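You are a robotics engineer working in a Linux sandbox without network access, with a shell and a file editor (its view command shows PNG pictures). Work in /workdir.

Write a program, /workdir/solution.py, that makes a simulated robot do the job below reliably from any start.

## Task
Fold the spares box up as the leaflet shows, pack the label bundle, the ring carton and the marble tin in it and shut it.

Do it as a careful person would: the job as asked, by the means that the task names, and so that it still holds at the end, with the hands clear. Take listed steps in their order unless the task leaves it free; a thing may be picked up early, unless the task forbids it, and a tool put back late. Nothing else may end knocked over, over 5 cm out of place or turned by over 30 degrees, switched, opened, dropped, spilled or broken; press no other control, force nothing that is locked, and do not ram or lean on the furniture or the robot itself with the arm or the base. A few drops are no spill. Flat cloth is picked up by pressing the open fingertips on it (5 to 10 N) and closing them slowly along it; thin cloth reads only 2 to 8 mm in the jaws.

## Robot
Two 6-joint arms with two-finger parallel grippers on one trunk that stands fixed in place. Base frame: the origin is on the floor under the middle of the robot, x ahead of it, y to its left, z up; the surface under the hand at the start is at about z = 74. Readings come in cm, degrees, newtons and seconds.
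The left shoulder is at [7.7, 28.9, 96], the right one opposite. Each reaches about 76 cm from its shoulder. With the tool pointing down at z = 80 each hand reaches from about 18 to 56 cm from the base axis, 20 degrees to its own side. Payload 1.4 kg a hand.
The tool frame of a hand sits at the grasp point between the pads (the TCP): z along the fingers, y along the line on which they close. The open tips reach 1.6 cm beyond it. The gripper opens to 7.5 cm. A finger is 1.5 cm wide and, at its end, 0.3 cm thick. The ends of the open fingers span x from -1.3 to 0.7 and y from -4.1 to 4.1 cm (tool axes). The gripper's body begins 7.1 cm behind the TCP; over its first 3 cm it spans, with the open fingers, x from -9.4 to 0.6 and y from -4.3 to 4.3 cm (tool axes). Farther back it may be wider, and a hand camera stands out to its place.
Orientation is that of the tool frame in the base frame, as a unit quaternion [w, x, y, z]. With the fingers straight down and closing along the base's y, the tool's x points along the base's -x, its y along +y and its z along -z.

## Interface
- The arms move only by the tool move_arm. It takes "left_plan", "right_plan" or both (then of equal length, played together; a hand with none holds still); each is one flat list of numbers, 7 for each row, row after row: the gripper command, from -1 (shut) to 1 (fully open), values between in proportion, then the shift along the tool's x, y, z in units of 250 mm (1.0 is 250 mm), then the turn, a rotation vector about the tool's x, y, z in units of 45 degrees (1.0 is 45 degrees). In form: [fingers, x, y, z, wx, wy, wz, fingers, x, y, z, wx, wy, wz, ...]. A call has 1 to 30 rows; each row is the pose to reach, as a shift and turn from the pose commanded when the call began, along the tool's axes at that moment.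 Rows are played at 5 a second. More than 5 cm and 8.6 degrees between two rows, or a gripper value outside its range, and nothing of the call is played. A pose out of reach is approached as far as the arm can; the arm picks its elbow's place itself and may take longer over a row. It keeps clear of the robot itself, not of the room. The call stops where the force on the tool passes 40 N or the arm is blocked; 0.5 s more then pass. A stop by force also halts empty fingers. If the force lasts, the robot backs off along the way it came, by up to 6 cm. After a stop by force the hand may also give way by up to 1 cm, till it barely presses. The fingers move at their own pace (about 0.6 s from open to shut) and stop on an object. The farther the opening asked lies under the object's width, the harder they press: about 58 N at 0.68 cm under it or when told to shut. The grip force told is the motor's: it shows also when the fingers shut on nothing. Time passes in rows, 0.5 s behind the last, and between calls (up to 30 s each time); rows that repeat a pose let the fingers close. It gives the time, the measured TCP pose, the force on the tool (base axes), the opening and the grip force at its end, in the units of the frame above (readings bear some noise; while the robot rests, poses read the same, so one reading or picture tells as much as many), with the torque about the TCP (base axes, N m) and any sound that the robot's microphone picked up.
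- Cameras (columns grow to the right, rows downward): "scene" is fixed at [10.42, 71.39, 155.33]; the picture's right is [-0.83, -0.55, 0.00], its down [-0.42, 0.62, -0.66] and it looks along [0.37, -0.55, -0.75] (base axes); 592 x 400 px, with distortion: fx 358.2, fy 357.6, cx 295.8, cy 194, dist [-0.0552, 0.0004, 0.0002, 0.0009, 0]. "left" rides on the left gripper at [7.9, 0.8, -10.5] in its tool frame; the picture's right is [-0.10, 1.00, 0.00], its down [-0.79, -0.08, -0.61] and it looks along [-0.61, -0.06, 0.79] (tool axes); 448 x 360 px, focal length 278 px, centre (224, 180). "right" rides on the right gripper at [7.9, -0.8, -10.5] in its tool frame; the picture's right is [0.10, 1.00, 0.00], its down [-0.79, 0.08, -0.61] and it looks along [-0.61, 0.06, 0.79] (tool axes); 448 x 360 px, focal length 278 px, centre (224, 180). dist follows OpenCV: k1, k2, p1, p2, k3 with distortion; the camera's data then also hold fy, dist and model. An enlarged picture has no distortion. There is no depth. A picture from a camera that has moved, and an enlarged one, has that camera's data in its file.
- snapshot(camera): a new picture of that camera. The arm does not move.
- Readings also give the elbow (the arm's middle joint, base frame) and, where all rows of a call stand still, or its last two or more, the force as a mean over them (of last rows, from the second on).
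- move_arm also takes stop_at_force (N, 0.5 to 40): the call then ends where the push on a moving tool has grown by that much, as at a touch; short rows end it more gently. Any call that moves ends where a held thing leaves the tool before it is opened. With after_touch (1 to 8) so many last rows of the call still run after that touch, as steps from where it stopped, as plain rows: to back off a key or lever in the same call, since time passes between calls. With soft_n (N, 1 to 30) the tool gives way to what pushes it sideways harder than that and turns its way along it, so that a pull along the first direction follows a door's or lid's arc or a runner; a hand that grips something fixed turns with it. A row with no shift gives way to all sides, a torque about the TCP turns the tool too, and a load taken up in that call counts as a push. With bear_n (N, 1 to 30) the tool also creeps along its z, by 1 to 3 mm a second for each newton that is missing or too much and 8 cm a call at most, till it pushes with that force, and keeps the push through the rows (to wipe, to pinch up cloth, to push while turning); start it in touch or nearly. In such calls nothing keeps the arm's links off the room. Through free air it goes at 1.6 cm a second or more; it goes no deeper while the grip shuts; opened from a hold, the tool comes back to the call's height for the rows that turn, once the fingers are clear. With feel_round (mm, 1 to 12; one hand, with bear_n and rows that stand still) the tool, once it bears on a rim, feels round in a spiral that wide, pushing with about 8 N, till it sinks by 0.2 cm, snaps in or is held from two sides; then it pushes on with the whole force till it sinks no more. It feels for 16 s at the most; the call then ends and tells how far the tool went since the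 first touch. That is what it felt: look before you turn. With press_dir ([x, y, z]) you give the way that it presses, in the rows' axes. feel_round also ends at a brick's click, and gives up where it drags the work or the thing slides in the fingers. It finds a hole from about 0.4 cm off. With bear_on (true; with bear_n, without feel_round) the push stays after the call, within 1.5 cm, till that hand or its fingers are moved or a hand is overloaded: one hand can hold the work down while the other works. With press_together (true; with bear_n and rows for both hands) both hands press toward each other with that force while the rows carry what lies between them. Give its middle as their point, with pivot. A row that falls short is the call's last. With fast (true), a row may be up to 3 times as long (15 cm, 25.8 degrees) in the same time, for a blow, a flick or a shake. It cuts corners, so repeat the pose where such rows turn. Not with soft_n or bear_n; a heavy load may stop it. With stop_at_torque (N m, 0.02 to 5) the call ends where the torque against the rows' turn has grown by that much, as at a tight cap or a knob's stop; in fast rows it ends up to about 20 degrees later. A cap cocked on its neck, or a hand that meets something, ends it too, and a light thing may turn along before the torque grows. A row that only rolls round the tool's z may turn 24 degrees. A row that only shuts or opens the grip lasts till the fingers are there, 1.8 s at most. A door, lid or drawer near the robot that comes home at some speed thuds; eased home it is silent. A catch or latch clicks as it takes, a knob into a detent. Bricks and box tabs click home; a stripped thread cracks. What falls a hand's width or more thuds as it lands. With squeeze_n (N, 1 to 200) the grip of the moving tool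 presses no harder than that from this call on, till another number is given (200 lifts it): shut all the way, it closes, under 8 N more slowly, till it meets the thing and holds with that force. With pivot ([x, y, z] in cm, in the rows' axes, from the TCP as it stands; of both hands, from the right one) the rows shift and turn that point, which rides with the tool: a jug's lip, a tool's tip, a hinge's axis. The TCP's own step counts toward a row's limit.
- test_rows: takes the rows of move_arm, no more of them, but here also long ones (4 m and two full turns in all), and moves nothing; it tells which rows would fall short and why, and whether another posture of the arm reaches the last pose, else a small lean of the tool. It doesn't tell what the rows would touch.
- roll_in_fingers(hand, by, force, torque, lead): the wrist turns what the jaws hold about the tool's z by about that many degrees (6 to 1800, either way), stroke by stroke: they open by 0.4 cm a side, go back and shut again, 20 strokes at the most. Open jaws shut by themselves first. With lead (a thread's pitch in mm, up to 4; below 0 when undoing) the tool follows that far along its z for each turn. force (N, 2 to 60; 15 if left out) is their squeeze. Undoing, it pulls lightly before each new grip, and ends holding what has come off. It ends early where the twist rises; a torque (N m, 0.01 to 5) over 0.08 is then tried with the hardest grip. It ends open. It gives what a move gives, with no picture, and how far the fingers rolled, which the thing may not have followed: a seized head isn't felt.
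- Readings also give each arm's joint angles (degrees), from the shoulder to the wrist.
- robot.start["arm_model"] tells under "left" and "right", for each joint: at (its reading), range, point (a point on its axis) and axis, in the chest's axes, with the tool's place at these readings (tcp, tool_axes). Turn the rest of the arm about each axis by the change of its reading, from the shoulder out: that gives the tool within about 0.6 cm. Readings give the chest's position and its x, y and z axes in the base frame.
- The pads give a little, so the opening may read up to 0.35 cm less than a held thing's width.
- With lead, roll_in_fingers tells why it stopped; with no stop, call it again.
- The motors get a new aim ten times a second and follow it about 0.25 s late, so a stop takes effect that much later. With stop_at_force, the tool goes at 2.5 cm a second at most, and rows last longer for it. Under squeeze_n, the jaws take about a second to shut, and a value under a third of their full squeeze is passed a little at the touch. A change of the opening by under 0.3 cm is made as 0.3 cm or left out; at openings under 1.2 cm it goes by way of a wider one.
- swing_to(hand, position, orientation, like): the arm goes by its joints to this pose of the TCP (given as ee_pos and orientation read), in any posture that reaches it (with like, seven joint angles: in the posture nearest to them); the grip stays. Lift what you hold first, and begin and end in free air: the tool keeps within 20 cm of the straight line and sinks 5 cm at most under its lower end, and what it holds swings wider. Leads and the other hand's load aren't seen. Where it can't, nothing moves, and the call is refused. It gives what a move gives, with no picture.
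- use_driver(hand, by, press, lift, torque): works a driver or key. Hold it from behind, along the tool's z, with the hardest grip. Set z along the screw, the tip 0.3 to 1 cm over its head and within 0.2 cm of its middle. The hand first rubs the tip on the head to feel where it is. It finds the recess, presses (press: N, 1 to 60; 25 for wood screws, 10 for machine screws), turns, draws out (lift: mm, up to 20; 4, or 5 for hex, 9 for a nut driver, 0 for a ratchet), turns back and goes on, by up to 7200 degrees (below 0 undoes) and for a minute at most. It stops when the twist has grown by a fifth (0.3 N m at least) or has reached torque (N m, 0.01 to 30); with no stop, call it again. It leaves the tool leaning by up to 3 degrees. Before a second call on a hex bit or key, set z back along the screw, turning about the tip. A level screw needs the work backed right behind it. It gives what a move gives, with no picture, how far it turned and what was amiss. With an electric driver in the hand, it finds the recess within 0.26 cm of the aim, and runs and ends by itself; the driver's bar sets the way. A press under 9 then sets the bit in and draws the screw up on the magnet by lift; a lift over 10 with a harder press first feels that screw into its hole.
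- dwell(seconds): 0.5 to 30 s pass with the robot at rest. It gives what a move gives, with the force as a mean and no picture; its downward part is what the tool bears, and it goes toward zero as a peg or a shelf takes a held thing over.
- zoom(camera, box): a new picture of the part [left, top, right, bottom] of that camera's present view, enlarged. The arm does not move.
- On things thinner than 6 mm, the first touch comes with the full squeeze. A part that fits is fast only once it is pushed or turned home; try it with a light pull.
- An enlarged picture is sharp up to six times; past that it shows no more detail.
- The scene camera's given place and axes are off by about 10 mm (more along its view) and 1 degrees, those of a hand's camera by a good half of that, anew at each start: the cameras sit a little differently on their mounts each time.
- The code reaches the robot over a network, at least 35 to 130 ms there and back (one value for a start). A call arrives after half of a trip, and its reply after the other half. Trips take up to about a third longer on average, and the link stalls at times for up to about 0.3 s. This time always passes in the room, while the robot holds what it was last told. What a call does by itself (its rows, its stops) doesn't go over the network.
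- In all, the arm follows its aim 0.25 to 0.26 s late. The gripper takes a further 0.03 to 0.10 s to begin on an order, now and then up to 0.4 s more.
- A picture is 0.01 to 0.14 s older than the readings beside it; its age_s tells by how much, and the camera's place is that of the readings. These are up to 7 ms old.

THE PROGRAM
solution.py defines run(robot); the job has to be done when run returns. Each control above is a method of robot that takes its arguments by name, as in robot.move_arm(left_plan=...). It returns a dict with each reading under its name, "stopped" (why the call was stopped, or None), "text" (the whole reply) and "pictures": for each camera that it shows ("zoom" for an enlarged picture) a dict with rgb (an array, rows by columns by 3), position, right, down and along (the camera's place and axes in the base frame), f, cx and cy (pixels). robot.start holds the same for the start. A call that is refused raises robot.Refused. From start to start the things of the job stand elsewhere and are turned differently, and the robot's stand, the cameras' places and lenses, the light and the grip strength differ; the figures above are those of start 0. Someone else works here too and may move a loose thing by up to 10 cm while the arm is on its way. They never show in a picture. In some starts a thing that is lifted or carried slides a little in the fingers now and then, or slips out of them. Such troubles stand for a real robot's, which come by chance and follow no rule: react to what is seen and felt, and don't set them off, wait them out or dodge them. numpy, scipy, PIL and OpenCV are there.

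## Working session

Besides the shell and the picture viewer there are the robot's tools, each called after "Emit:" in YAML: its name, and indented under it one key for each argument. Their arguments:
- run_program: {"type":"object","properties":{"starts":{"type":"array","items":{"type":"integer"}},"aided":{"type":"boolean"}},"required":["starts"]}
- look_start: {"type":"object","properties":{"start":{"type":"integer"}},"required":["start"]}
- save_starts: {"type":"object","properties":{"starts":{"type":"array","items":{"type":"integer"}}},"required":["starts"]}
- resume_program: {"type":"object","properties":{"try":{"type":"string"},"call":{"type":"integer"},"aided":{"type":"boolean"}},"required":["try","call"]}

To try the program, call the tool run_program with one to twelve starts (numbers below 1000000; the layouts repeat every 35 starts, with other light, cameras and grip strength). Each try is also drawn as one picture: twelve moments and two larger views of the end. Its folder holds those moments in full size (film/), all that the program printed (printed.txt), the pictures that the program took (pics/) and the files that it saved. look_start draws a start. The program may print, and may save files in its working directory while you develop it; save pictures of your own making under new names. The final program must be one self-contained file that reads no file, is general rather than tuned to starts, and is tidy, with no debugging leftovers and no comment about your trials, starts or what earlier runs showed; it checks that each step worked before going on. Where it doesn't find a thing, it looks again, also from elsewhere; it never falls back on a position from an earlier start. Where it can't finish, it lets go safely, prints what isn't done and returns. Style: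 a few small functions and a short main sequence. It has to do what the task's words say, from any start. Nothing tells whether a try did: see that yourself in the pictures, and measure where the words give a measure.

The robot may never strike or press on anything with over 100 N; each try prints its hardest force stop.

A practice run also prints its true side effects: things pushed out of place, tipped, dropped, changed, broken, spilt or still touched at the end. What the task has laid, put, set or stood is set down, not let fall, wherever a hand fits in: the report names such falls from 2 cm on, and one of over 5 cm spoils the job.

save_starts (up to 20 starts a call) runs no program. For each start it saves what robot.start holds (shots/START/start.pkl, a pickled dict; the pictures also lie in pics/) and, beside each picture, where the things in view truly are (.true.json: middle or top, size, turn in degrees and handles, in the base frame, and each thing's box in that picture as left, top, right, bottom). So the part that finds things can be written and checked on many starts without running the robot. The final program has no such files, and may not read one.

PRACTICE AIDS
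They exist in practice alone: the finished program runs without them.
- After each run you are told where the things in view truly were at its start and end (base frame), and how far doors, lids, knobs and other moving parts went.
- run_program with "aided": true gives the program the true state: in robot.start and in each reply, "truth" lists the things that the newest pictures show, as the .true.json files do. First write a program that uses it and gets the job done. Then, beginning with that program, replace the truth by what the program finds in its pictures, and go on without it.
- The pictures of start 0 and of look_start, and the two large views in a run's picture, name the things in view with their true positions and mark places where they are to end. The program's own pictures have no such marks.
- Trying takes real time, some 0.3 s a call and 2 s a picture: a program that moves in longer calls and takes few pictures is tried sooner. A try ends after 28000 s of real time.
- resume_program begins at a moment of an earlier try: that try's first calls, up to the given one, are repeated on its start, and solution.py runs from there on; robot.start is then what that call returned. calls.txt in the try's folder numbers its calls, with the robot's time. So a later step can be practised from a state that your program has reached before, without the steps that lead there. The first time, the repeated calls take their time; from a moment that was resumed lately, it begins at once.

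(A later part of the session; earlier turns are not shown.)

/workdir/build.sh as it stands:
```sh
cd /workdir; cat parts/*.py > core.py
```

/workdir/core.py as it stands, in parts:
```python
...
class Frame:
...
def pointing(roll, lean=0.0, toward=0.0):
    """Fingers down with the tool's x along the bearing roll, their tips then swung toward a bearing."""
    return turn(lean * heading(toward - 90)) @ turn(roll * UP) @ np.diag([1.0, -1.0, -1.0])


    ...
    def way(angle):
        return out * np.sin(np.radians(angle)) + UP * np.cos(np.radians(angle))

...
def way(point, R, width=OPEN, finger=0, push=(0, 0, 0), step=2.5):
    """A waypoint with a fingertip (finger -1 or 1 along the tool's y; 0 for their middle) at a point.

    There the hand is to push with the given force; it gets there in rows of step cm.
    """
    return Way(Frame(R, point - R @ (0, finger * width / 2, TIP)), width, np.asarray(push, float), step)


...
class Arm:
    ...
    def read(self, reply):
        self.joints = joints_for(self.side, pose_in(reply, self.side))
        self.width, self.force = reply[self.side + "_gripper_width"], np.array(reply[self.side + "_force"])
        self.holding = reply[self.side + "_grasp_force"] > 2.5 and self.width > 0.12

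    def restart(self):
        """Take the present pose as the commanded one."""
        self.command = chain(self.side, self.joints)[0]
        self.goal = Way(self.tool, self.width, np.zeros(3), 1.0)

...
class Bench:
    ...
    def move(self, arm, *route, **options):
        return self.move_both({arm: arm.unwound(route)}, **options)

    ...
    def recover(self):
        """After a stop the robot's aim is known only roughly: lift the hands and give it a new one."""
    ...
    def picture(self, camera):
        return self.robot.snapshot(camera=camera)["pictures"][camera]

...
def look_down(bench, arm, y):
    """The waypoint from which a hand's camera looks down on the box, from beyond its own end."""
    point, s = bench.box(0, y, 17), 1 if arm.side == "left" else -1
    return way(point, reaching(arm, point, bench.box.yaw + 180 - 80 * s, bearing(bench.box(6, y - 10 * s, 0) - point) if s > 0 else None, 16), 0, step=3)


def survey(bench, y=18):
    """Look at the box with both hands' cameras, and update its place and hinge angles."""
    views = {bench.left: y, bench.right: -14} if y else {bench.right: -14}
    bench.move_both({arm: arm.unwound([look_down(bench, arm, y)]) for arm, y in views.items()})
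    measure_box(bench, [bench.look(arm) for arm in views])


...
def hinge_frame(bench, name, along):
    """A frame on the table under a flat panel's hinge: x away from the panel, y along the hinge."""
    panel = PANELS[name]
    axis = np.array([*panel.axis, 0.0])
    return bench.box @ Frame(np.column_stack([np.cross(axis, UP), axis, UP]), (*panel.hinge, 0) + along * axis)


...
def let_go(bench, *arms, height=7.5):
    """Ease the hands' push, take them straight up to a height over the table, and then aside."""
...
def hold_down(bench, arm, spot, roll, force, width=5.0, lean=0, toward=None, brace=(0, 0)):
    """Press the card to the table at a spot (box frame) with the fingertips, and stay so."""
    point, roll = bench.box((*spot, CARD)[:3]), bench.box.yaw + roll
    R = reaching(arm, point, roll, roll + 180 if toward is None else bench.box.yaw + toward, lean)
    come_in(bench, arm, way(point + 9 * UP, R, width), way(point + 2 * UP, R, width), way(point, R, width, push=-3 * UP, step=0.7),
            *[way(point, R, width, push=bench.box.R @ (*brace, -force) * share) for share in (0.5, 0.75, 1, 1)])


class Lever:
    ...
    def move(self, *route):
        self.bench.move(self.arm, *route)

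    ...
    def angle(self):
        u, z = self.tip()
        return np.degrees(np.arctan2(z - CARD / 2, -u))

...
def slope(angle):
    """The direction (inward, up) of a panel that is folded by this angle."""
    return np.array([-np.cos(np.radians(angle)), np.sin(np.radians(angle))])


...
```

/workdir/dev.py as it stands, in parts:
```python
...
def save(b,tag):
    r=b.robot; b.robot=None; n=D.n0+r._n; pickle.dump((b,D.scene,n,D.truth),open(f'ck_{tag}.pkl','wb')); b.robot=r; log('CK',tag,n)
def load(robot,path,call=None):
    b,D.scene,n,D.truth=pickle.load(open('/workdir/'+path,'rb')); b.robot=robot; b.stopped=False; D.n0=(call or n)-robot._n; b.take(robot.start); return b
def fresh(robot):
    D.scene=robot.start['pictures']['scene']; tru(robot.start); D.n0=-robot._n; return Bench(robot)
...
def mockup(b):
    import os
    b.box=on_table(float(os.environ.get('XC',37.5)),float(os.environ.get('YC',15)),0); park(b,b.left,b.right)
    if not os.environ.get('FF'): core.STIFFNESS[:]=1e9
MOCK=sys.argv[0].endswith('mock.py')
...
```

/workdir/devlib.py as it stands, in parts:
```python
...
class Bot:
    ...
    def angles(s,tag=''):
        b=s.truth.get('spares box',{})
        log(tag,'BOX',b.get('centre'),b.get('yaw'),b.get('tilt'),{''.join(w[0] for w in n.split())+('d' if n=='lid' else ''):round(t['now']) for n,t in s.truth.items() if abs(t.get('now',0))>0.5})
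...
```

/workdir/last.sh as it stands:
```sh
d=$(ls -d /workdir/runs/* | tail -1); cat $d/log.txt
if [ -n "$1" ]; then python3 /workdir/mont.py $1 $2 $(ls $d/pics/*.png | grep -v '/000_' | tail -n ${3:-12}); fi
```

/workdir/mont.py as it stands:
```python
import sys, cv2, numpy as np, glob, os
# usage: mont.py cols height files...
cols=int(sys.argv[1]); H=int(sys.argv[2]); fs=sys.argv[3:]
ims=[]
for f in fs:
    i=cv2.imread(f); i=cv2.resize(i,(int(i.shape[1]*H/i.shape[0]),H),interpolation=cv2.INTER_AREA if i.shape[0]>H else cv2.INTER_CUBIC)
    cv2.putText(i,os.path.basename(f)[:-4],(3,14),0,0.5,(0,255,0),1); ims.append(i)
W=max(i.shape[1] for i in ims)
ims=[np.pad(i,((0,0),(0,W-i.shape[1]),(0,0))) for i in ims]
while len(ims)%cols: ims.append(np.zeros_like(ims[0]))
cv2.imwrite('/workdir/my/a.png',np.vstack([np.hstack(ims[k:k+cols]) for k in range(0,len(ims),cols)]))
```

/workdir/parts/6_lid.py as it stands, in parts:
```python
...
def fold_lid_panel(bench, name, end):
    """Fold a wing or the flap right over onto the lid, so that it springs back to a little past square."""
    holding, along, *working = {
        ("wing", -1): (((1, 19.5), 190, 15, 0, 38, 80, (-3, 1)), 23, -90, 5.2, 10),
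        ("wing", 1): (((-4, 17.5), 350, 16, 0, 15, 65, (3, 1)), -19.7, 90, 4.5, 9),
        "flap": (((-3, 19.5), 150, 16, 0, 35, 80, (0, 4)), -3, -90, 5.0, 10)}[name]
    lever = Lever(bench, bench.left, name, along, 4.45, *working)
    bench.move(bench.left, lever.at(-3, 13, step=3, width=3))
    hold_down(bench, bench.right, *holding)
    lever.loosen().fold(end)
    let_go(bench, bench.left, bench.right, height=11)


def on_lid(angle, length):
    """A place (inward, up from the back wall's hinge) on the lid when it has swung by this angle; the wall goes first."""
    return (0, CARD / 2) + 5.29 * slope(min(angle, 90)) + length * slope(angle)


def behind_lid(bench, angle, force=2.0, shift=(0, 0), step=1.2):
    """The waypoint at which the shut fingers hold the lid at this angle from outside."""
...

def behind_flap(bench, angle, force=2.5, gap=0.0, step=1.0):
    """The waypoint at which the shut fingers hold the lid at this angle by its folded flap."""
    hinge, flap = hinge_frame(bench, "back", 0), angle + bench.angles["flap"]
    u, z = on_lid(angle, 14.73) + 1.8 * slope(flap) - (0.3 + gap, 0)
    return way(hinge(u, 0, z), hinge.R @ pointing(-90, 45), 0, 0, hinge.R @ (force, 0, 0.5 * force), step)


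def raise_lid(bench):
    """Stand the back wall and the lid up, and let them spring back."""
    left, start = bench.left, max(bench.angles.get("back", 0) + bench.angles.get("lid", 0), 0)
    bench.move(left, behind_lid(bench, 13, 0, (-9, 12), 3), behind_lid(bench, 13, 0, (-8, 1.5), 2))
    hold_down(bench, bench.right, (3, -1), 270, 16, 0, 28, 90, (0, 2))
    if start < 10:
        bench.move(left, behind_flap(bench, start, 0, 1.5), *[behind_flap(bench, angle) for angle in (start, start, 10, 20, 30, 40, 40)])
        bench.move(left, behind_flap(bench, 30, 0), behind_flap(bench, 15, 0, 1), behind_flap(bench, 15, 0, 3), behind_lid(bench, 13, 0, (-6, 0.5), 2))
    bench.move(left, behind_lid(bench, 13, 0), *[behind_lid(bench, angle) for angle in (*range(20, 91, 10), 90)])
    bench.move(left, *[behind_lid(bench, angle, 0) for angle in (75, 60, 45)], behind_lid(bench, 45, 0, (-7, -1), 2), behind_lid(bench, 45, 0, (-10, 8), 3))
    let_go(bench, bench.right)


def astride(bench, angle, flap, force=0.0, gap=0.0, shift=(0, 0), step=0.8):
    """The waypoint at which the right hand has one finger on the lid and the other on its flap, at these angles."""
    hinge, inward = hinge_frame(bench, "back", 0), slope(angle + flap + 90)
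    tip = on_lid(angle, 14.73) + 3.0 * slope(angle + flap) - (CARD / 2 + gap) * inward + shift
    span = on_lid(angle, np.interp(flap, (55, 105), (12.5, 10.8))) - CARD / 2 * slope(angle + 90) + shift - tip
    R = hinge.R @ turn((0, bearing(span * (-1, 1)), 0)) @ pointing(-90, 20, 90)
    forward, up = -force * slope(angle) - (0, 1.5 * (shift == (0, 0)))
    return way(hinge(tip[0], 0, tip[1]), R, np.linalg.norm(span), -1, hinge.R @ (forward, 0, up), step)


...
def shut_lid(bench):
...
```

Emit:
resume_program:
  try: "104_start12"
  call: 243
  aided: true

```text
start 12: the program ran to its end; ended at 886 s after 112 calls; force stops 0; side effects: none; picture: runs/105_start12/film.png
truly, at the start (base frame, cm): spares box middle [37.0, 8.7, 74.1], turned -16.0 degrees; label bundle middle [49.8, -15.4, 74.9], turned -49.0 degrees; spares box inside top [37.1, 8.8, 74.3], turned -16.0 degrees; ring carton middle [26.5, -29.8, 75.0], turned 70.0 degrees; marble tin middle [33.3, -19.5, 75.0], turned 25.0 degrees; spindle gear middle [38.9, -33.5, 77.5], turned -90.0 degrees; spares box left front ear middle [21.8, 2.2, 74.1], turned to -0.0 degrees (shut 90.0, open 0.0); spares box left side middle [24.7, 12.3, 74.1], turned to 0.0 degrees (shut 90.0, open 0.0); spares box inner wall middle [32.4, -7.2, 74.1], turned to -0.0 degrees (shut 90.0, open 0.0); spindle gear middle [47.4, -33.5, 77.5], turned -90.0 degrees; spares box front wall middle [34.0, -1.5, 74.1], turned to -0.0 degrees (shut 90.0, open 0.0); spares box wall top middle [33.2, -4.3, 74.1], turned to -0.0 degrees (shut 90.0, open 0.0); big gear middle [29.4, -41.5, 77.0], turned -90.0 degrees; spares box left back ear middle [27.7, 22.4, 74.1], turned to 0.0 degrees (shut 90.0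, open 0.0); idler gear middle [40.4, -42.5, 75.4], turned -90.0 degrees; spares box right front ear middle [46.3, -5.0, 74.1], turned to -0.0 degrees (shut 90.0, open 0.0)
truly, at the end (base frame, cm): spares box middle [38.1, 3.9, 74.2], turned -1.0 degrees; label bundle middle [49.8, -15.4, 74.9], turned -49.0 degrees; spares box inside top [38.1, 4.1, 74.3], turned -1.0 degrees; ring carton middle [26.5, -29.8, 75.0], turned 70.0 degrees; marble tin middle [33.3, -19.5, 75.0], turned 25.0 degrees; spares box wall top middle [38.1, -3.7, 79.5], turned to 89.3 degrees (shut 90.0, open 0.0); spares box front wall middle [38.1, -4.0, 76.8], turned to 89.5 degrees (shut 90.0, open 0.0); spares box inner wall middle [38.1, -3.3, 76.9], turned to 89.9 degrees (shut 90.0, open 0.0); spares box lid flap middle [38.4, 32.7, 76.2], turned to 69.5 degrees (shut 90.0, open 0.0); spares box left front ear middle [30.8, -3.6, 76.8], turned to 89.6 degrees (shut 90.0, open 0.0); spares box lid middle [38.3, 24.5, 74.2], turned to -0.0 degrees (shut 90.0, open 0.0); spares box right lid wing middle [47.7, 24.8, 76.1], turned to 101.1 degrees (shut 90.0, open 0.0); spares box left lid wing middle [28.7, 24.9, 76.2], turned to 92.0 degrees (shut 90.0, open 0.0); spares box left side middle [28.0, 4.0, 76.8], turned to 89.2 degrees (shut 90.0, open 0.0); spares box right side middle [48.3, 3.8, 76.8], turned to 89.2 degrees (shut 90.0, open 0.0); filling nozzle middle [40.9, 58.0, 76.5], turned -90.0 degrees
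truly, parts that move: spares box left front ear turns from 90 (shut) to 0 (open) degrees: -0 at the start, -0 to 89.6 on the way, 89.6 at the end; spares box left side turns from 90 (shut) to 0 (open) degrees: 0 at the start, 0 to 89.3 on the way, 89.2 at the end; spares box inner wall turns from 90 (shut) to 0 (open) degrees: -0 at the start, -0 to 90.5 on the way, 89.9 at the end; spares box front wall turns from 90 (shut) to 0 (open) degrees: -0 at the start, -0 to 89.5 on the way, 89.5 at the end; spares box wall top turns from 90 (shut) to 0 (open) degrees: -0 at the start, -0 to 90.1 on the way, 89.3 at the end; spares box left back ear turns from 90 (shut) to 0 (open) degrees: 0 at the start, 0 to 92.5 on the way, 92.4 at the end; spares box right front ear turns from 90 (shut) to 0 (open) degrees: -0 at the start, -0 to -0 on the way, -0 at the end; spares box lid flap turns from 90 (shut) to 0 (open) degrees: 0 at the start, 0 to 123.3 on the way, 69.5 at the end
```

```bash
cd /workdir; ./last.sh | cut -c1-140 | grep -vE " (fold|pry|meet_edge|come_in|fold_lid_) |^wait"
```

```text
244 recover l -0.4,33.3,16.7 e-0.2,-0.2,-0.0 F-1,-0,1 w0.0 r -0.2,-13.5,16.7 e0.0,0.1,0.0 F0,-0,1 w0.0 [38.6,5.3 1] wt=90 fw=90 iw=89 lfe=90
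249 survey [38.6,5.3 1] lfe=90 ls=89 iw=89 fw=90 wt=90 lbe=92 rfe=90 llw=92 rbe=88 rs=89
250 slide l -0.5,24.0,0.1 e-0.5,0.0,0.1 F0,-0,10 w0.0 r -0.6,-0.3,0.1 e-0.6,-0.3,0.1 F-0,0,9 w0.0 
251 slide l -0.6,21.8,0.1 e-0.2,-0.2,0.0 F2,4,8 w0.0 r -1.2,-2.7,0.2 e-0.3,-0.6,0.1 F3,6,6 w0.0 [38.0,3.6 0] 
252 slide l -0.3,21.6,8.2 e0.3,-0.2,0.1 F-0,0,-2 w0.0 r -1.3,-2.9,8.2 e-0.1,-0.2,0.0 F-1,-1,-2 w0.0 
253 let_go l -0.2,23.6,9.3 e-0.3,-0.0,-0.1 F-0,-0,-2 w0.0 r -0.2,-17.1,9.3 e0.1,-0.1,-0.1 F3,2,0 w0.0 
256 survey [38.0,3.6 0] 
259 loosen_wi r -2.2,-7.6,2.7 e-0.2,-0.0,-0.1 F-2,-2,1 w0.9 iw=90
260 loosen_wi r 0.2,-7.7,6.8 e0.3,-0.2,-0.2 F3,2,-0 w0.9 [39.3,3.5 1 T20] rlw=20
261 let_go l 6.4,22.6,11.9 e-0.3,0.3,-0.1 F3,-1,-0 w0.0 [39.4,3.6 0 T20] rlw=19
262 loosen_wi r -2.3,-7.9,2.7 e-0.3,-0.3,-0.1 F2,2,1 w0.9 [38.0,3.3 0] rlw=18
263 release r -2.3,-8.0,2.6 e-0.0,-0.1,-0.1 F2,2,-2 w3.4 
264 let_go r -2.2,-16.9,9.6 e0.2,0.3,-0.0 F2,3,-1 w3.4 
267 survey [38.0,3.3 0] rlw=18
280 let_go l 6.5,20.1,10.8 e0.1,0.2,-0.2 F5,-0,-0 w3.0 r -4.8,-16.7,11.0 e0.0,0.1,0.0 F2,1,-0 w0.0 rlw=101
283 survey rlw=101
308 let_go l -3.3,26.6,11.0 e-0.2,0.2,0.0 F-0,-1,-2 w6.5 r -3.6,-16.3,10.7 e0.0,-0.0,-0.3 F3,2,-1 w0.0 [38.1,3.8 -1] lf=70
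311 survey [38.1,3.8 -1] lf=70
312 raise_lid l -0.4,34.5,2.7 e-0.4,-0.1,-0.2 F0,1,1 w0.0 
314 raise_lid l -0.2,21.9,15.6 e-0.2,-1.1,0.9 F3,1,-0 w0.0 
315 raise_lid l -0.3,32.5,1.5 e-0.3,-0.0,-0.3 F-4,-2,1 w0.0 
317 raise_lid l -0.2,7.4,14.9 e-0.2,-0.8,0.5 F-3,1,-1 w0.0 
318 raise_lid l 2.6,33.1,18.0 e2.6,1.3,-1.3 F-3,-3,-2 w0.0 
319 let_go r 2.9,-16.4,9.5 e0.2,-0.1,-0.1 F3,1,1 w0.0 
322 survey 
323 raise_lid l -0.4,34.4,2.8 e-0.4,-0.1,-0.1 F0,0,1 w0.0 
325 raise_lid l -0.3,21.8,15.6 e-0.3,-1.1,0.9 F3,1,-2 w0.0 
326 raise_lid l -0.2,32.7,1.6 e-0.2,0.1,-0.3 F-3,-2,2 w0.0 
328 raise_lid l -0.1,7.5,14.7 e-0.1,-0.7,0.3 F-4,1,-1 w0.0 
329 raise_lid l 2.6,33.3,18.1 e2.6,1.6,-1.3 F-3,-4,-0 w0.0 
330 let_go r 2.7,-16.5,9.3 e0.1,-0.2,-0.3 F4,2,-1 w0.0 
333 survey 
334 raise_lid l -0.4,34.3,2.8 e-0.4,-0.3,-0.1 F-1,1,1 w0.0 
336 raise_lid l -0.2,21.8,15.7 e-0.2,-1.1,1.0 F3,2,-0 w0.0 
337 raise_lid l -0.2,32.6,1.6 e-0.2,-0.0,-0.3 F-2,-3,1 w0.0 
339 raise_lid l -0.1,7.3,14.7 e-0.1,-0.9,0.2 F-3,0,0 w0.0 [38.1,3.9 -1] 
340 raise_lid l 2.5,33.2,17.7 e2.5,1.4,-1.6 F-2,-1,-1 w0.0 
341 let_go r 2.7,-16.2,9.7 e0.3,0.1,0.1 F3,1,-1 w0.0 
344 survey [38.1,3.9 -1] 
345 raise_lid l -0.3,34.3,2.8 e-0.3,-0.3,-0.1 F-1,0,1 w0.0 
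347 raise_lid l -0.3,21.8,15.7 e-0.3,-1.1,1.0 F2,2,-2 w0.0 
348 raise_lid l -0.3,32.5,1.7 e-0.3,-0.1,-0.2 F-3,-3,1 w0.0 
350 raise_lid l -0.0,7.4,14.7 e-0.0,-0.8,0.3 F-4,1,1 w0.0 
351 raise_lid l 2.7,33.3,17.7 e2.7,1.5,-1.6 F-2,-2,-0 w0.0 
352 let_go r 3.1,-16.3,9.6 e0.4,-0.1,0.0 F3,1,0 w0.0 
355 survey 
run:10 fold_lid:1204 achieve:1148 Stuck("couldn't raise the lid")
```

```bash
cd /workdir; python3 - <<'EOF'
p='/workdir/parts/6_lid.py'; s=open(p).read()
s=s.replace("def behind_flap(bench, angle, force=2.5, gap=0.0, step=1.0):","def behind_flap(bench, angle, force=5.0, gap=0.0, step=1.0):")
s=s.replace("u, z = on_lid(angle, 14.73) + 1.8 * slope(flap) - (0.3 + gap, 0)","u, z = on_lid(angle, 14.73) + 1.3 * slope(flap) - (0.2 + gap, 0)")
s=s.replace("hinge.R @ (force, 0, 0.5 * force), step)\n\n\ndef raise_lid","hinge.R @ (force, 0, 0), step)\n\n\ndef raise_lid")
s=s.replace("(-9, 12), 3), behind_lid(bench, 13, 0, (-8, 1.5), 2))","(-7, 9), 3), behind_lid(bench, 13, 0, (-7, 1.5), 2))")
s=s.replace("behind_lid(bench, 45, 0, (-7, -1), 2), behind_lid(bench, 45, 0, (-10, 8), 3))","behind_lid(bench, 45, 0, (-9, -1), 2), look_down(bench, left, 33))")
s=s.replace("-3, -90, 5.0, 10)","-3, -90, 4.2, 10)")
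open(p,'w').write(s)
EOF
sh build.sh
cat > solution.py <<'EOF'
import sys; sys.path.insert(0,'/workdir')
from dev import *
core.measure_box=measure_cheat
@guard
def run(robot):
    if MOCK: b=fresh(robot); mockup(b); b.angles['flap']=52; raise_lid(b); survey(b,33); shut_lid(b); return
    b=load(robot,'runs/088_start12/ck_shifted.pkl',311)
    for a in (b.left,b.right): a.restart()
    b.stopped=True; b.recover(); survey(b,33)
    raise_lid(b); survey(b,33); save(b,'raised')
    if b.angles['back']>20: shut_lid(b); survey(b,18); save(b,'shut')
EOF
YC=3 XC=37.2 FF=1 GAP=2.0 python3 mock.py 17; tail -2 tmp/log.txt
```

```text
start 17 calls 36
35 shut_lid r 0.0,-7.0,7.0 e0.0,0.0,0.0 F1,1,-0 w5.5 
36 let_go l 0.1,13.0,14.0 e0.0,-0.0,0.0 F0,0,-0 w0.0 r 0.0,-17.0,14.0 e0.0,0.0,0.0 F1,1,-0 w5.5 
```

Emit:
resume_program:
  try: "105_start12"
  call: 311
  aided: true

```text
start 12: the program ran to its end; ended at 778 s after 18 calls; force stops 0; side effects: none; picture: runs/106_start12/film.png
truly, at the start (base frame, cm): spares box middle [37.0, 8.7, 74.1], turned -16.0 degrees; label bundle middle [49.8, -15.4, 74.9], turned -49.0 degrees; spares box inside top [37.1, 8.8, 74.3], turned -16.0 degrees; ring carton middle [26.5, -29.8, 75.0], turned 70.0 degrees; marble tin middle [33.3, -19.5, 75.0], turned 25.0 degrees; spindle gear middle [38.9, -33.5, 77.5], turned -90.0 degrees; spares box left front ear middle [21.8, 2.2, 74.1], turned to -0.0 degrees (shut 90.0, open 0.0); spares box left side middle [24.7, 12.3, 74.1], turned to 0.0 degrees (shut 90.0, open 0.0); spares box inner wall middle [32.4, -7.2, 74.1], turned to -0.0 degrees (shut 90.0, open 0.0); spindle gear middle [47.4, -33.5, 77.5], turned -90.0 degrees; spares box front wall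 middle [34.0, -1.5, 74.1], turned to -0.0 degrees (shut 90.0, open 0.0); spares box wall top middle [33.2, -4.3, 74.1], turned to -0.0 degrees (shut 90.0, open 0.0); big gear middle [29.4, -41.5, 77.0], turned -90.0 degrees; spares box left back ear middle [27.7, 22.4, 74.1], turned to 0.0 degrees (shut 90.0, open 0.0); idler gear middle [40.4, -42.5, 75.4], turned -90.0 degrees; spares box right front ear middle [46.3, -5.0, 74.1], turned to -0.0 degrees (shut 90.0, open 0.0)
truly, at the end (base frame, cm): spares box middle [38.1, 3.8, 74.2], turned -1.0 degrees; label bundle middle [49.8, -15.4, 74.9], turned -49.0 degrees; spares box inside top [38.1, 4.0, 74.3], turned -1.0 degrees; ring carton middle [26.5, -29.8, 75.0], turned 70.0 degrees; marble tin middle [33.3, -19.5, 75.0], turned 25.0 degrees; spares box wall top middle [38.0, -3.8, 79.5], turned to 89.3 degrees (shut 90.0, open 0.0); spares box front wall middle [38.0, -4.1, 76.8], turned to 89.5 degrees (shut 90.0, open 0.0); spares box lid flap middle [38.4, 32.6, 76.2], turned to 69.5 degrees (shut 90.0, open 0.0); spares box inner wall middle [38.0, -3.4, 76.9], turned to 89.9 degrees (shut 90.0, open 0.0); spares box left front ear middle [30.8, -3.7, 76.8], turned to 89.6 degrees (shut 90.0, open 0.0); spares box lid middle [38.3, 24.4, 74.2], turned to -0.0 degrees (shut 90.0, open 0.0); spares box right lid wing middle [47.6, 24.7, 76.1], turned to 101.2 degrees (shut 90.0, open 0.0); spares box left lid wing middle [28.7, 24.9, 76.2], turned to 92.0 degrees (shut 90.0, open 0.0); spares box left side middle [27.9, 3.9, 76.8], turned to 89.2 degrees (shut 90.0, open 0.0); spares box right side middle [48.3, 3.7, 76.8], turned to 89.2 degrees (shut 90.0, open 0.0); filling nozzle middle [40.9, 58.0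, 76.5], turned -90.0 degrees
truly, parts that move: spares box left front ear turns from 90 (shut) to 0 (open) degrees: -0 at the start, -0 to 89.6 on the way, 89.6 at the end; spares box left side turns from 90 (shut) to 0 (open) degrees: 0 at the start, 0 to 89.3 on the way, 89.2 at the end; spares box inner wall turns from 90 (shut) to 0 (open) degrees: -0 at the start, -0 to 90.5 on the way, 89.9 at the end; spares box front wall turns from 90 (shut) to 0 (open) degrees: -0 at the start, -0 to 89.5 on the way, 89.5 at the end; spares box wall top turns from 90 (shut) to 0 (open) degrees: -0 at the start, -0 to 90.1 on the way, 89.3 at the end; spares box left back ear turns from 90 (shut) to 0 (open) degrees: 0 at the start, 0 to 92.5 on the way, 92.5 at the end; spares box right front ear turns from 90 (shut) to 0 (open) degrees: -0 at the start, -0 to -0 on the way, -0 at the end; spares box lid flap turns from 90 (shut) to 0 (open) degrees: 0 at the start, 0 to 123.3 on the way, 69.5 at the end
```

```bash
cd /workdir; ./last.sh | cut -c1-140 | grep -vE " (fold|pry|meet_edge|fold_lid_) |^wait"
```

```text
312 recover l -0.2,31.7,17.2 e-0.2,-0.1,0.3 F1,0,0 w0.0 r -1.0,-15.1,16.9 e-0.1,0.2,0.0 F-0,-2,-1 w0.0 [38.1,3.8 -1] wt=89 fw=90 lf=70 iw=90
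317 survey [38.1,3.8 -1] lfe=90 ls=89 iw=90 fw=90 wt=89 lbe=92 rfe=90 llw=92 rbe=88 rs=89 rlw=101 lf=70
318 raise_lid l -0.3,33.4,2.7 e-0.3,-0.2,-0.2 F0,-0,1 w0.0 
319 come_in r 2.1,-1.7,0.1 e-0.9,-0.7,-0.2 F-1,-3,24 w0.0 
320 raise_lid l -0.4,21.2,15.2 e-0.4,-1.9,1.0 F4,1,-2 w0.0 
321 raise_lid l -0.3,32.5,1.6 e-0.3,-0.1,-0.3 F-3,-3,1 w0.0 
323 raise_lid l -0.1,7.5,14.8 e-0.1,-0.7,0.3 F-1,0,-1 w0.0 
325 raise_lid l -0.2,33.0,17.2 e-0.2,0.0,0.2 F2,0,2 w0.0 
326 let_go r 2.7,-16.5,9.6 e0.2,-0.2,0.1 F3,1,1 w0.0 
329 survey 
CK raised 329
```

```bash
cd /workdir; cat > solution.py <<'EOF'
import sys; sys.path.insert(0,'/workdir')
from dev import *
core.measure_box=measure_cheat
@guard
def run(robot):
    b=load(robot,'runs/088_start12/ck_shifted.pkl',311)
    for a in (b.left,b.right): a.restart()
    b.stopped=True; b.recover(); survey(b,33); left=b.left
    b.move(left, behind_lid(b, 13, 0, (-7, 9), 3), behind_lid(b, 13, 0, (-7, 1.5), 2))
    hold_down(b, b.right, (3, -1), 270, 16, 0, 28, 90, (0, 2))
    b.move(left, behind_flap(b, 0, 0, 1.5)); b.picture('left')
    for a,f in ((0,0),(0,2.5),(0,5),(3,5),(6,5),(10,5),(20,5),(30,5)): b.move(left,*[behind_flap(b,a,f)]*2); b.picture('left')
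EOF
```

```text
(no output)
```

Emit:
resume_program:
  try: "105_start12"
  call: 311
  aided: true

```text
start 12: the program ran to its end; ended at 762 s after 26 calls; force stops 0; side effects: sp box is still touched; picture: runs/107_start12/film.png
truly, at the start (base frame, cm): spares box middle [37.0, 8.7, 74.1], turned -16.0 degrees; label bundle middle [49.8, -15.4, 74.9], turned -49.0 degrees; spares box inside top [37.1, 8.8, 74.3], turned -16.0 degrees; ring carton middle [26.5, -29.8, 75.0], turned 70.0 degrees; marble tin middle [33.3, -19.5, 75.0], turned 25.0 degrees; spindle gear middle [38.9, -33.5, 77.5], turned -90.0 degrees; spares box left front ear middle [21.8, 2.2, 74.1], turned to -0.0 degrees (shut 90.0, open 0.0); spares box left side middle [24.7, 12.3, 74.1], turned to 0.0 degrees (shut 90.0, open 0.0); spares box inner wall middle [32.4, -7.2, 74.1], turned to -0.0 degrees (shut 90.0, open 0.0); spindle gear middle [47.4, -33.5, 77.5], turned -90.0 degrees; spares box front wall middle [34.0, -1.5, 74.1], turned to -0.0 degrees (shut 90.0, open 0.0); spares box wall top middle [33.2, -4.3, 74.1], turned to -0.0 degrees (shut 90.0, open 0.0); big gear middle [29.4, -41.5, 77.0], turned -90.0 degrees; spares box left back ear middle [27.7, 22.4, 74.1], turned to 0.0 degrees (shut 90.0, open 0.0); idler gear middle [40.4, -42.5, 75.4], turned -90.0 degrees; spares box right front ear middle [46.3, -5.0, 74.1], turned to -0.0 degrees (shut 90.0, open 0.0)
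truly, at the end (base frame, cm): spares box middle [38.1, 3.8, 74.1], turned -1.0 degrees; label bundle middle [49.8, -15.4, 74.9], turned -49.0 degrees; spares box inside top [38.1, 4.0, 74.3], turned -1.0 degrees; marble tin middle [33.3, -19.5, 75.0], turned 25.0 degrees; spares box inner wall middle [38.0, -3.4, 76.9], turned to 89.9 degrees (shut 90.0, open 0.0); spares box front wall middle [38.0, -4.1, 76.8], turned to 89.5 degrees (shut 90.0, open 0.0); spares box wall top middle [38.0, -3.8, 79.5], turned to 89.3 degrees (shut 90.0, open 0.0); spares box right side middle [48.3, 3.7, 76.8], turned to 89.3 degrees (shut 90.0, open 0.0); spares box right back ear middle [45.4, 11.4, 76.8], turned to 88.3 degrees (shut 90.0, open 0.0); spares box lid flap middle [38.4, 32.6, 76.2], turned to 69.5 degrees (shut 90.0, open 0.0); spares box left side middle [27.9, 3.9, 76.8], turned to 89.3 degrees (shut 90.0, open 0.0); spares box back wall middle [38.2, 14.4, 74.1], turned to 0.0 degrees (shut 90.0, open 0.0); spares box left back ear middle [30.9, 11.3, 76.8], turned to 92.5 degrees (shut 90.0, open 0.0); spares box lid middle [38.3, 24.4, 74.1], turned to -0.0 degrees (shut 90.0, open 0.0); spares box left lid wing middle [28.7, 24.9, 76.2], turned to 92.0 degrees (shut 90.0, open 0.0); spares box right lid wing middle [47.6, 24.7, 76.1], turned to 101.2 degrees (shut 90.0, open 0.0)
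truly, parts that move: spares box left front ear turns from 90 (shut) to 0 (open) degrees: -0 at the start, -0 to 89.6 on the way, 89.6 at the end; spares box left side turns from 90 (shut) to 0 (open) degrees: 0 at the start, 0 to 89.3 on the way, 89.3 at the end; spares box inner wall turns from 90 (shut) to 0 (open) degrees: -0 at the start, -0 to 89.9 on the way, 89.9 at the end; spares box front wall turns from 90 (shut) to 0 (open) degrees: -0 at the start, -0 to 89.5 on the way, 89.5 at the end; spares box wall top turns from 90 (shut) to 0 (open) degrees: -0 at the start, -0 to 89.3 on the way, 89.3 at the end; spares box left back ear turns from 90 (shut) to 0 (open) degrees: 0 at the start, 0 to 92.5 on the way, 92.5 at the end; spares box right front ear turns from 90 (shut) to 0 (open) degrees: -0 at the start, -0 to 89.6 on the way, 89.6 at the end; spares box lid flap turns from 90 (shut) to 0 (open) degrees: 69.5 at the start, 69.5 to 74.3 on the way, 69.5 at the end
```

```bash
cd /workdir; ./last.sh 4 240 8 | cut -c1-140 | grep -vE " (fold|pry|meet_edge|fold_lid_) |^wait"
```

```text
312 recover l -0.2,31.7,17.2 e-0.1,-0.0,0.3 F1,0,0 w0.0 r -0.9,-15.2,16.9 e0.0,0.1,0.1 F0,-2,-1 w0.0 [38.1,3.8 -1] wt=89 fw=90 lf=70 iw=90 l
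317 survey [38.1,3.8 -1] lfe=90 ls=89 iw=90 fw=90 wt=89 lbe=92 rfe=90 llw=92 rbe=88 rs=89 rlw=101 lf=70
318 run l -0.3,33.4,2.7 e-0.3,-0.2,-0.2 F-1,1,1 w0.0 
319 come_in r 2.2,-1.7,0.1 e-0.8,-0.7,-0.2 F-0,-3,23 w0.0 
320 run l -0.4,29.9,1.4 e-0.4,-0.1,0.0 F3,2,-3 w0.0 
322 run l -0.2,28.5,1.2 e-0.2,-0.1,-0.2 F2,2,-2 w0.0 
324 run l -0.2,28.3,1.6 e-0.2,-0.3,0.2 F-1,0,-0 w0.0 
326 run l -0.2,28.2,1.6 e-0.2,-0.4,0.3 F-0,3,-1 w0.0 lf=71
328 run l -0.2,28.1,2.7 e-0.2,-0.4,0.3 F0,4,-1 w0.0 ld=2
330 run l -0.2,27.9,3.9 e-0.2,-0.5,0.4 F1,3,-2 w0.0 ld=4
332 run l -0.3,27.5,5.1 e-0.3,-0.6,0.2 F2,4,-2 w0.0 lf=74 ld=6
334 run l -0.2,25.2,9.4 e-0.2,-1.8,1.1 F3,2,-2 w0.0 lf=70 ld=-0
336 run l -0.5,23.4,12.3 e-0.5,-1.8,0.9 F2,1,-1 w0.0 
```

View /workdir/my/a.png

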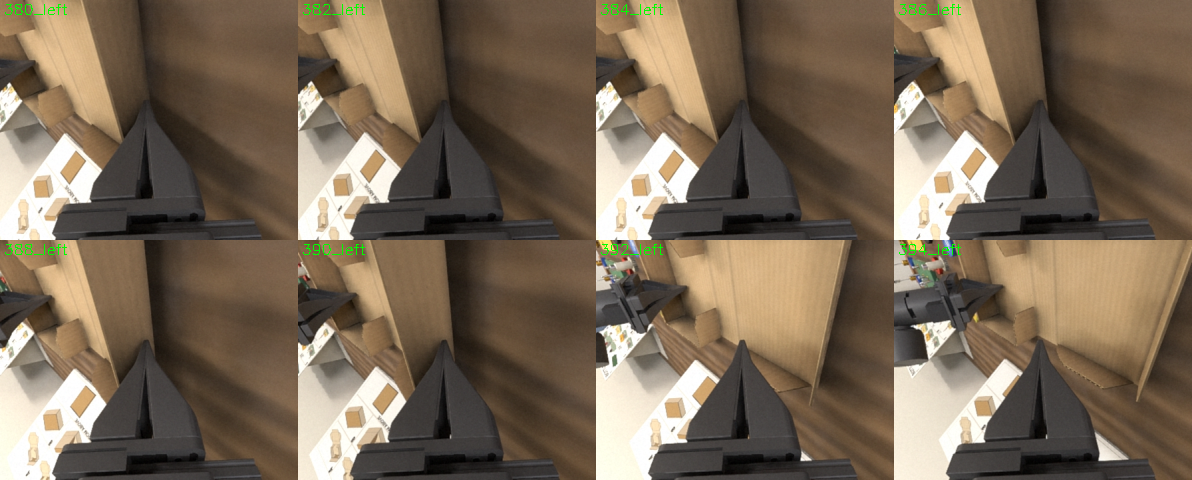

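```bash
cd /workdir; python3 - <<'EOF'
p='/workdir/parts/6_lid.py'; s=open(p).read()
old=s[s.index("def behind_flap"):s.index("def astride")]
new='''def on_flap(bench, angle, width=0.0, reach=2.3, step=1.2):
    """The waypoint at which the fingers pinch the folded flap when the lid has swung by this angle."""
    hinge, flap = hinge_frame(bench, "back", 0), angle + bench.angles["flap"]
    u, z = on_lid(angle, 14.73) + reach * slope(flap)
    return way(hinge(u, 0, z), hinge.R @ pointing(-90, 90 - flap), width, step=step)


def raise_lid(bench):
    """Lift the lid by its flap, then stand it and the back wall up from behind, and let them spring back."""
    left, start = bench.left, max(bench.angles.get("back", 0) + bench.angles.get("lid", 0), 0)
    bench.move(left, on_flap(bench, start, 3.2, 9, 3))
    hold_down(bench, bench.right, (3, -1), 270, 16, 0, 28, 90, (0, 2))
    if start < 10:
        bench.move(left, on_flap(bench, start, 3.2))
        bench.move(left, *[on_flap(bench, start)] * 5, squeeze_n=30)
        bench.move(left, *[on_flap(bench, angle) for angle in (12, 24, 36, 48, 48, 36, 26, 20)])
        bench.move(left, *[on_flap(bench, 20, 3.5)] * 3, on_flap(bench, 20, 3.5, 7.5))
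    bench.move(left, behind_lid(bench, 13, 0, (-8, 9), 2.5), behind_lid(bench, 13, 0, (-6, 0.5), 2), behind_lid(bench, 13, 0),
               *[behind_lid(bench, angle) for angle in (*range(20, 91, 10), 90)])
    bench.move(left, *[behind_lid(bench, angle, 0) for angle in (75, 60, 45)], behind_lid(bench, 45, 0, (-9, -1), 2), look_down(bench, left, 33))
    let_go(bench, bench.right)


'''
s=s.replace(old,new)
open(p,'w').write(s)
EOF
sh build.sh
cat > solution.py <<'EOF'
import sys; sys.path.insert(0,'/workdir')
from dev import *
core.measure_box=measure_cheat
@guard
def run(robot):
    if MOCK: b=fresh(robot); mockup(b); b.angles['flap']=48; raise_lid(b); survey(b,33); shut_lid(b); return
    b=load(robot,'runs/088_start12/ck_shifted.pkl',311)
    for a in (b.left,b.right): a.restart()
    b.stopped=True; b.recover(); survey(b,33)
    raise_lid(b); survey(b,33); save(b,'raised')
    if b.angles['back']>20: shut_lid(b); survey(b,18); save(b,'shut')
EOF
YC=3 XC=37.2 FF=1 GAP=2.0 python3 mock.py 17; tail -2 tmp/log.txt
```

```text
start 17 calls 38
37 shut_lid r 0.0,-7.0,7.0 e0.0,0.0,0.0 F1,1,-0 w5.5 
38 let_go l 0.1,13.0,14.0 e0.0,-0.0,0.0 F0,0,-0 w0.0 r 0.0,-17.0,14.0 e0.0,0.0,0.0 F1,1,-0 w5.5 
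```

Emit:
resume_program:
  try: "105_start12"
  call: 311
  aided: true

```text
start 12: the program ran to its end; ended at 839 s after 45 calls; force stops 0; side effects: none; picture: runs/108_start12/film.png
truly, at the start (base frame, cm): spares box middle [37.0, 8.7, 74.1], turned -16.0 degrees; label bundle middle [49.8, -15.4, 74.9], turned -49.0 degrees; spares box inside top [37.1, 8.8, 74.3], turned -16.0 degrees; ring carton middle [26.5, -29.8, 75.0], turned 70.0 degrees; marble tin middle [33.3, -19.5, 75.0], turned 25.0 degrees; spindle gear middle [38.9, -33.5, 77.5], turned -90.0 degrees; spares box left front ear middle [21.8, 2.2, 74.1], turned to -0.0 degrees (shut 90.0, open 0.0); spares box left side middle [24.7, 12.3, 74.1], turned to 0.0 degrees (shut 90.0, open 0.0); spares box inner wall middle [32.4, -7.2, 74.1], turned to -0.0 degrees (shut 90.0, open 0.0); spindle gear middle [47.4, -33.5, 77.5], turned -90.0 degrees; spares box front wall middle [34.0, -1.5, 74.1], turned to -0.0 degrees (shut 90.0, open 0.0); spares box wall top middle [33.2, -4.3, 74.1], turned to -0.0 degrees (shut 90.0, open 0.0); big gear middle [29.4, -41.5, 77.0], turned -90.0 degrees; spares box left back ear middle [27.7, 22.4, 74.1], turned to 0.0 degrees (shut 90.0, open 0.0); idler gear middle [40.4, -42.5, 75.4], turned -90.0 degrees; spares box right front ear middle [46.3, -5.0, 74.1], turned to -0.0 degrees (shut 90.0, open 0.0)
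truly, at the end (base frame, cm): label bundle middle [49.8, -15.4, 74.9], turned -49.0 degrees; ring carton middle [26.5, -29.8, 75.0], turned 70.0 degrees; marble tin middle [33.3, -19.5, 75.0], turned 25.0 degrees; spares box wall top middle [37.8, -5.6, 79.5], turned to 89.3 degrees (shut 90.0, open 0.0); spares box front wall middle [37.8, -5.9, 76.8], turned to 89.5 degrees (shut 90.0, open 0.0); spares box inner wall middle [37.8, -5.2, 76.9], turned to 89.9 degrees (shut 90.0, open 0.0); spares box lid flap middle [37.8, -4.7, 76.6], turned to 85.3 degrees (shut 90.0, open 0.0); spares box lid middle [38.0, 2.7, 79.1], turned to 94.5 degrees (shut 90.0, open 0.0); spares box back wall middle [38.2, 10.0, 76.8], turned to 88.0 degrees (shut 90.0, open 0.0); spares box left lid wing middle [28.4, 2.7, 77.1], turned to 92.0 degrees (shut 90.0, open 0.0); spares box left side middle [27.8, 2.3, 76.8], turned to 89.8 degrees (shut 90.0, open 0.0); spares box right side middle [48.1, 1.7, 76.8], turned to 89.7 degrees (shut 90.0, open 0.0); spindle gear middle [38.9, -33.5, 77.5], turned -90.0 degrees; spindle gear middle [47.4, -33.5, 77.5], turned -90.0 degrees; big gear middle [29.4, -41.5, 77.0], turned -90.0 degrees; leaflet middle [73.6, 14.1, 87.3], turned -91.0 degrees
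truly, parts that move: spares box left front ear turns from 90 (shut) to 0 (open) degrees: -0 at the start, -0 to 89.6 on the way, 89.6 at the end; spares box left side turns from 90 (shut) to 0 (open) degrees: 0 at the start, 0 to 89.8 on the way, 89.8 at the end; spares box inner wall turns from 90 (shut) to 0 (open) degrees: -0 at the start, -0 to 89.9 on the way, 89.9 at the end; spares box front wall turns from 90 (shut) to 0 (open) degrees: -0 at the start, -0 to 89.5 on the way, 89.5 at the end; spares box wall top turns from 90 (shut) to 0 (open) degrees: -0 at the start, -0 to 89.3 on the way, 89.3 at the end; spares box left back ear turns from 90 (shut) to 0 (open) degrees: 0 at the start, 0 to 94.2 on the way, 92 at the end; spares box right front ear turns from 90 (shut) to 0 (open) degrees: -0 at the start, -0 to -0 on the way, -0 at the end; spares box lid flap turns from 90 (shut) to 0 (open) degrees: 69.5 at the start, 68.7 to 115.5 on the way, 85.3 at the end
```

```bash
cd /workdir; ./last.sh | cut -c1-150 | grep -vE " (fold|pry|meet_edge|fold_lid_) |^wait"
```

```text
312 recover l -0.2,31.7,17.3 e-0.1,-0.0,0.3 F1,0,0 w0.0 r -0.9,-15.2,16.9 e-0.0,0.1,0.0 F0,-2,-1 w0.0 [38.1,3.8 -1] wt=89 fw=90 lf=70 iw=90 lfe=90 llw
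317 survey [38.1,3.8 -1] lfe=90 ls=89 iw=90 fw=90 wt=89 lbe=92 rfe=90 llw=92 rbe=88 rs=89 rlw=101 lf=70
318 raise_lid l -0.0,31.1,8.4 e-0.0,0.1,-0.2 F-4,-1,0 w3.2 
319 come_in r 2.2,-1.7,0.1 e-0.8,-0.7,-0.2 F0,-3,23 w0.0 
320 raise_lid l -0.3,28.6,2.1 e-0.3,-0.2,-0.2 F-1,1,2 w3.2 
321 raise_lid l 0.1,28.5,2.2 e0.1,-0.2,-0.1 F1,1,0 w0.2 
322 raise_lid l 0.1,26.8,9.1 e0.1,0.0,-0.2 F0,1,2 w0.2 [38.2,3.9 -1] ld=3
323 raise_lid l -0.1,26.7,14.4 e-0.1,-0.1,-0.1 F0,-1,-1 w3.5 bw=10 ld=-1
325 raise_lid l -0.1,7.7,14.7 e-0.1,-0.5,0.3 F-4,2,0 w0.0 ld=9 bw=86
327 raise_lid l -0.3,32.9,17.1 e-0.3,-0.1,0.1 F3,1,0 w0.0 bw=32 ld=0
328 let_go r 2.8,-16.4,9.5 e0.2,-0.1,-0.1 F3,1,0 w0.0 
331 survey [38.2,3.9 -1] bw=32
CK raised 331
332 come_in r 10.0,-3.4,4.8 e-0.5,-0.2,-0.6 F-2,-2,13 w0.0 
334 shut_lid l -0.3,6.3,14.3 e-0.3,-0.3,-0.1 F-3,1,-1 w0.0 ld=11 rbe=90 bw=90
335 shut_lid l -0.1,1.4,11.3 e-0.1,-0.1,-0.1 F0,1,3 w0.0 ld=47
336 shut_lid r 10.1,-13.6,12.7 e0.1,-0.2,-0.1 F5,1,0 w0.0 [38.2,3.8 -1] 
337 shut_lid l -0.1,1.0,9.2 e-0.1,-0.4,0.1 F0,0,4 w0.0 ld=61
338 shut_lid r -0.4,-6.4,10.1 e-0.4,-0.4,-0.4 F2,3,1 w5.0 [38.2,3.7 -1] ld=68
339 shut_lid l -0.3,8.1,4.0 e-0.3,-0.2,-0.2 F1,-0,1 w0.0 ld=67
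340 shut_lid l -0.2,8.1,4.0 e-0.2,-0.2,-0.2 F-1,-0,-1 w0.0 r -0.4,-5.2,9.6 e-0.4,0.4,-0.4 F3,3,0 w5.0 [38.2,4.1 -1] lf=73 ld=68
341 shut_lid l -0.1,8.1,4.1 e-0.1,-0.3,-0.1 F-2,1,-1 w0.0 r -0.5,-4.4,9.2 e-0.5,0.6,-0.5 F3,1,0 w5.0 lf=88
342 shut_lid l -0.2,8.1,4.1 e-0.2,-0.3,-0.1 F1,4,-1 w0.0 r -0.8,-4.0,8.6 e-0.8,0.7,-0.6 F4,1,0 w4.7 [38.0,4.1 -2] lf=103 ld=71
343 shut_lid l -0.2,8.0,4.1 e-0.2,-0.3,-0.1 F-2,4,-1 w0.0 r -0.8,-3.5,8.2 e-0.8,0.7,-0.4 F2,-1,1 w4.4 lf=115 bw=89 ld=73
344 shut_lid l -0.2,8.0,4.1 e-0.2,-0.3,-0.1 F-1,4,-1 w0.0 r -1.0,-3.7,7.4 e-1.0,0.8,-0.3 F2,-1,2 w4.4 [37.9,4.0 -3] ld=76
345 shut_lid l -0.1,8.0,4.1 e-0.1,-0.3,-0.1 F-1,3,-2 w0.0 r -1.1,-4.0,6.7 e-1.1,0.6,-0.2 F-1,-2,2 w4.4 lf=111 ld=79
346 shut_lid l -0.0,8.1,4.2 e-0.0,-0.3,-0.0 F-1,-0,-1 w0.0 r -0.1,-6.5,7.7 e-0.1,0.4,-0.2 F-3,-2,2 w5.5 [38.5,2.6 -1] lf=95 bw=88
347 shut_lid l -0.0,8.0,4.2 e-0.0,-0.3,0.0 F-1,-0,-1 w0.0 r -0.8,-7.5,5.8 e-0.8,-0.5,-1.0 F1,1,3 w5.5 [37.9,1.9 -2] lf=90 ld=89
348 shut_lid l 0.0,8.1,4.2 e0.0,-0.3,0.0 F3,0,-1 w0.0 r -0.7,-7.8,4.8 e-0.7,-0.6,-0.9 F0,-1,5 w5.5 bw=90 lf=87 ld=93 lbe=94 rbe=91
349 shut_lid l -0.3,8.2,4.1 e-0.3,-0.2,-0.1 F3,-1,-1 w0.0 r -0.7,-7.6,4.8 e-0.7,-0.5,-0.3 F-1,0,7 w5.5 bw=88 lf=85 ld=94 lbe=92 rbe=90
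350 shut_lid l -0.3,8.1,4.1 e-0.3,-0.2,-0.1 F-1,0,-1 w0.0 r -0.7,-7.6,4.7 e-0.7,-0.5,-0.2 F-2,-3,15 w5.5 
351 shut_lid l 0.0,10.5,4.1 e0.0,0.2,-0.1 F-1,0,-2 w0.0 r -0.7,-7.6,4.7 e-0.7,-0.5,-0.2 F-4,-3,9 w5.5 
352 shut_lid r -0.0,-7.2,6.8 e-0.0,-0.2,-0.3 F1,-1,-2 w5.5 [38.0,2.0 -2] 
353 let_go l -0.0,13.0,13.9 e0.0,0.0,-0.1 F3,-0,0 w0.0 r 0.1,-17.2,14.0 e0.0,-0.2,0.0 F2,2,-0 w5.5 
356 survey [38.0,2.0 -2] bw=88 ld=94 rbe=90 lf=85
CK shut 356
```

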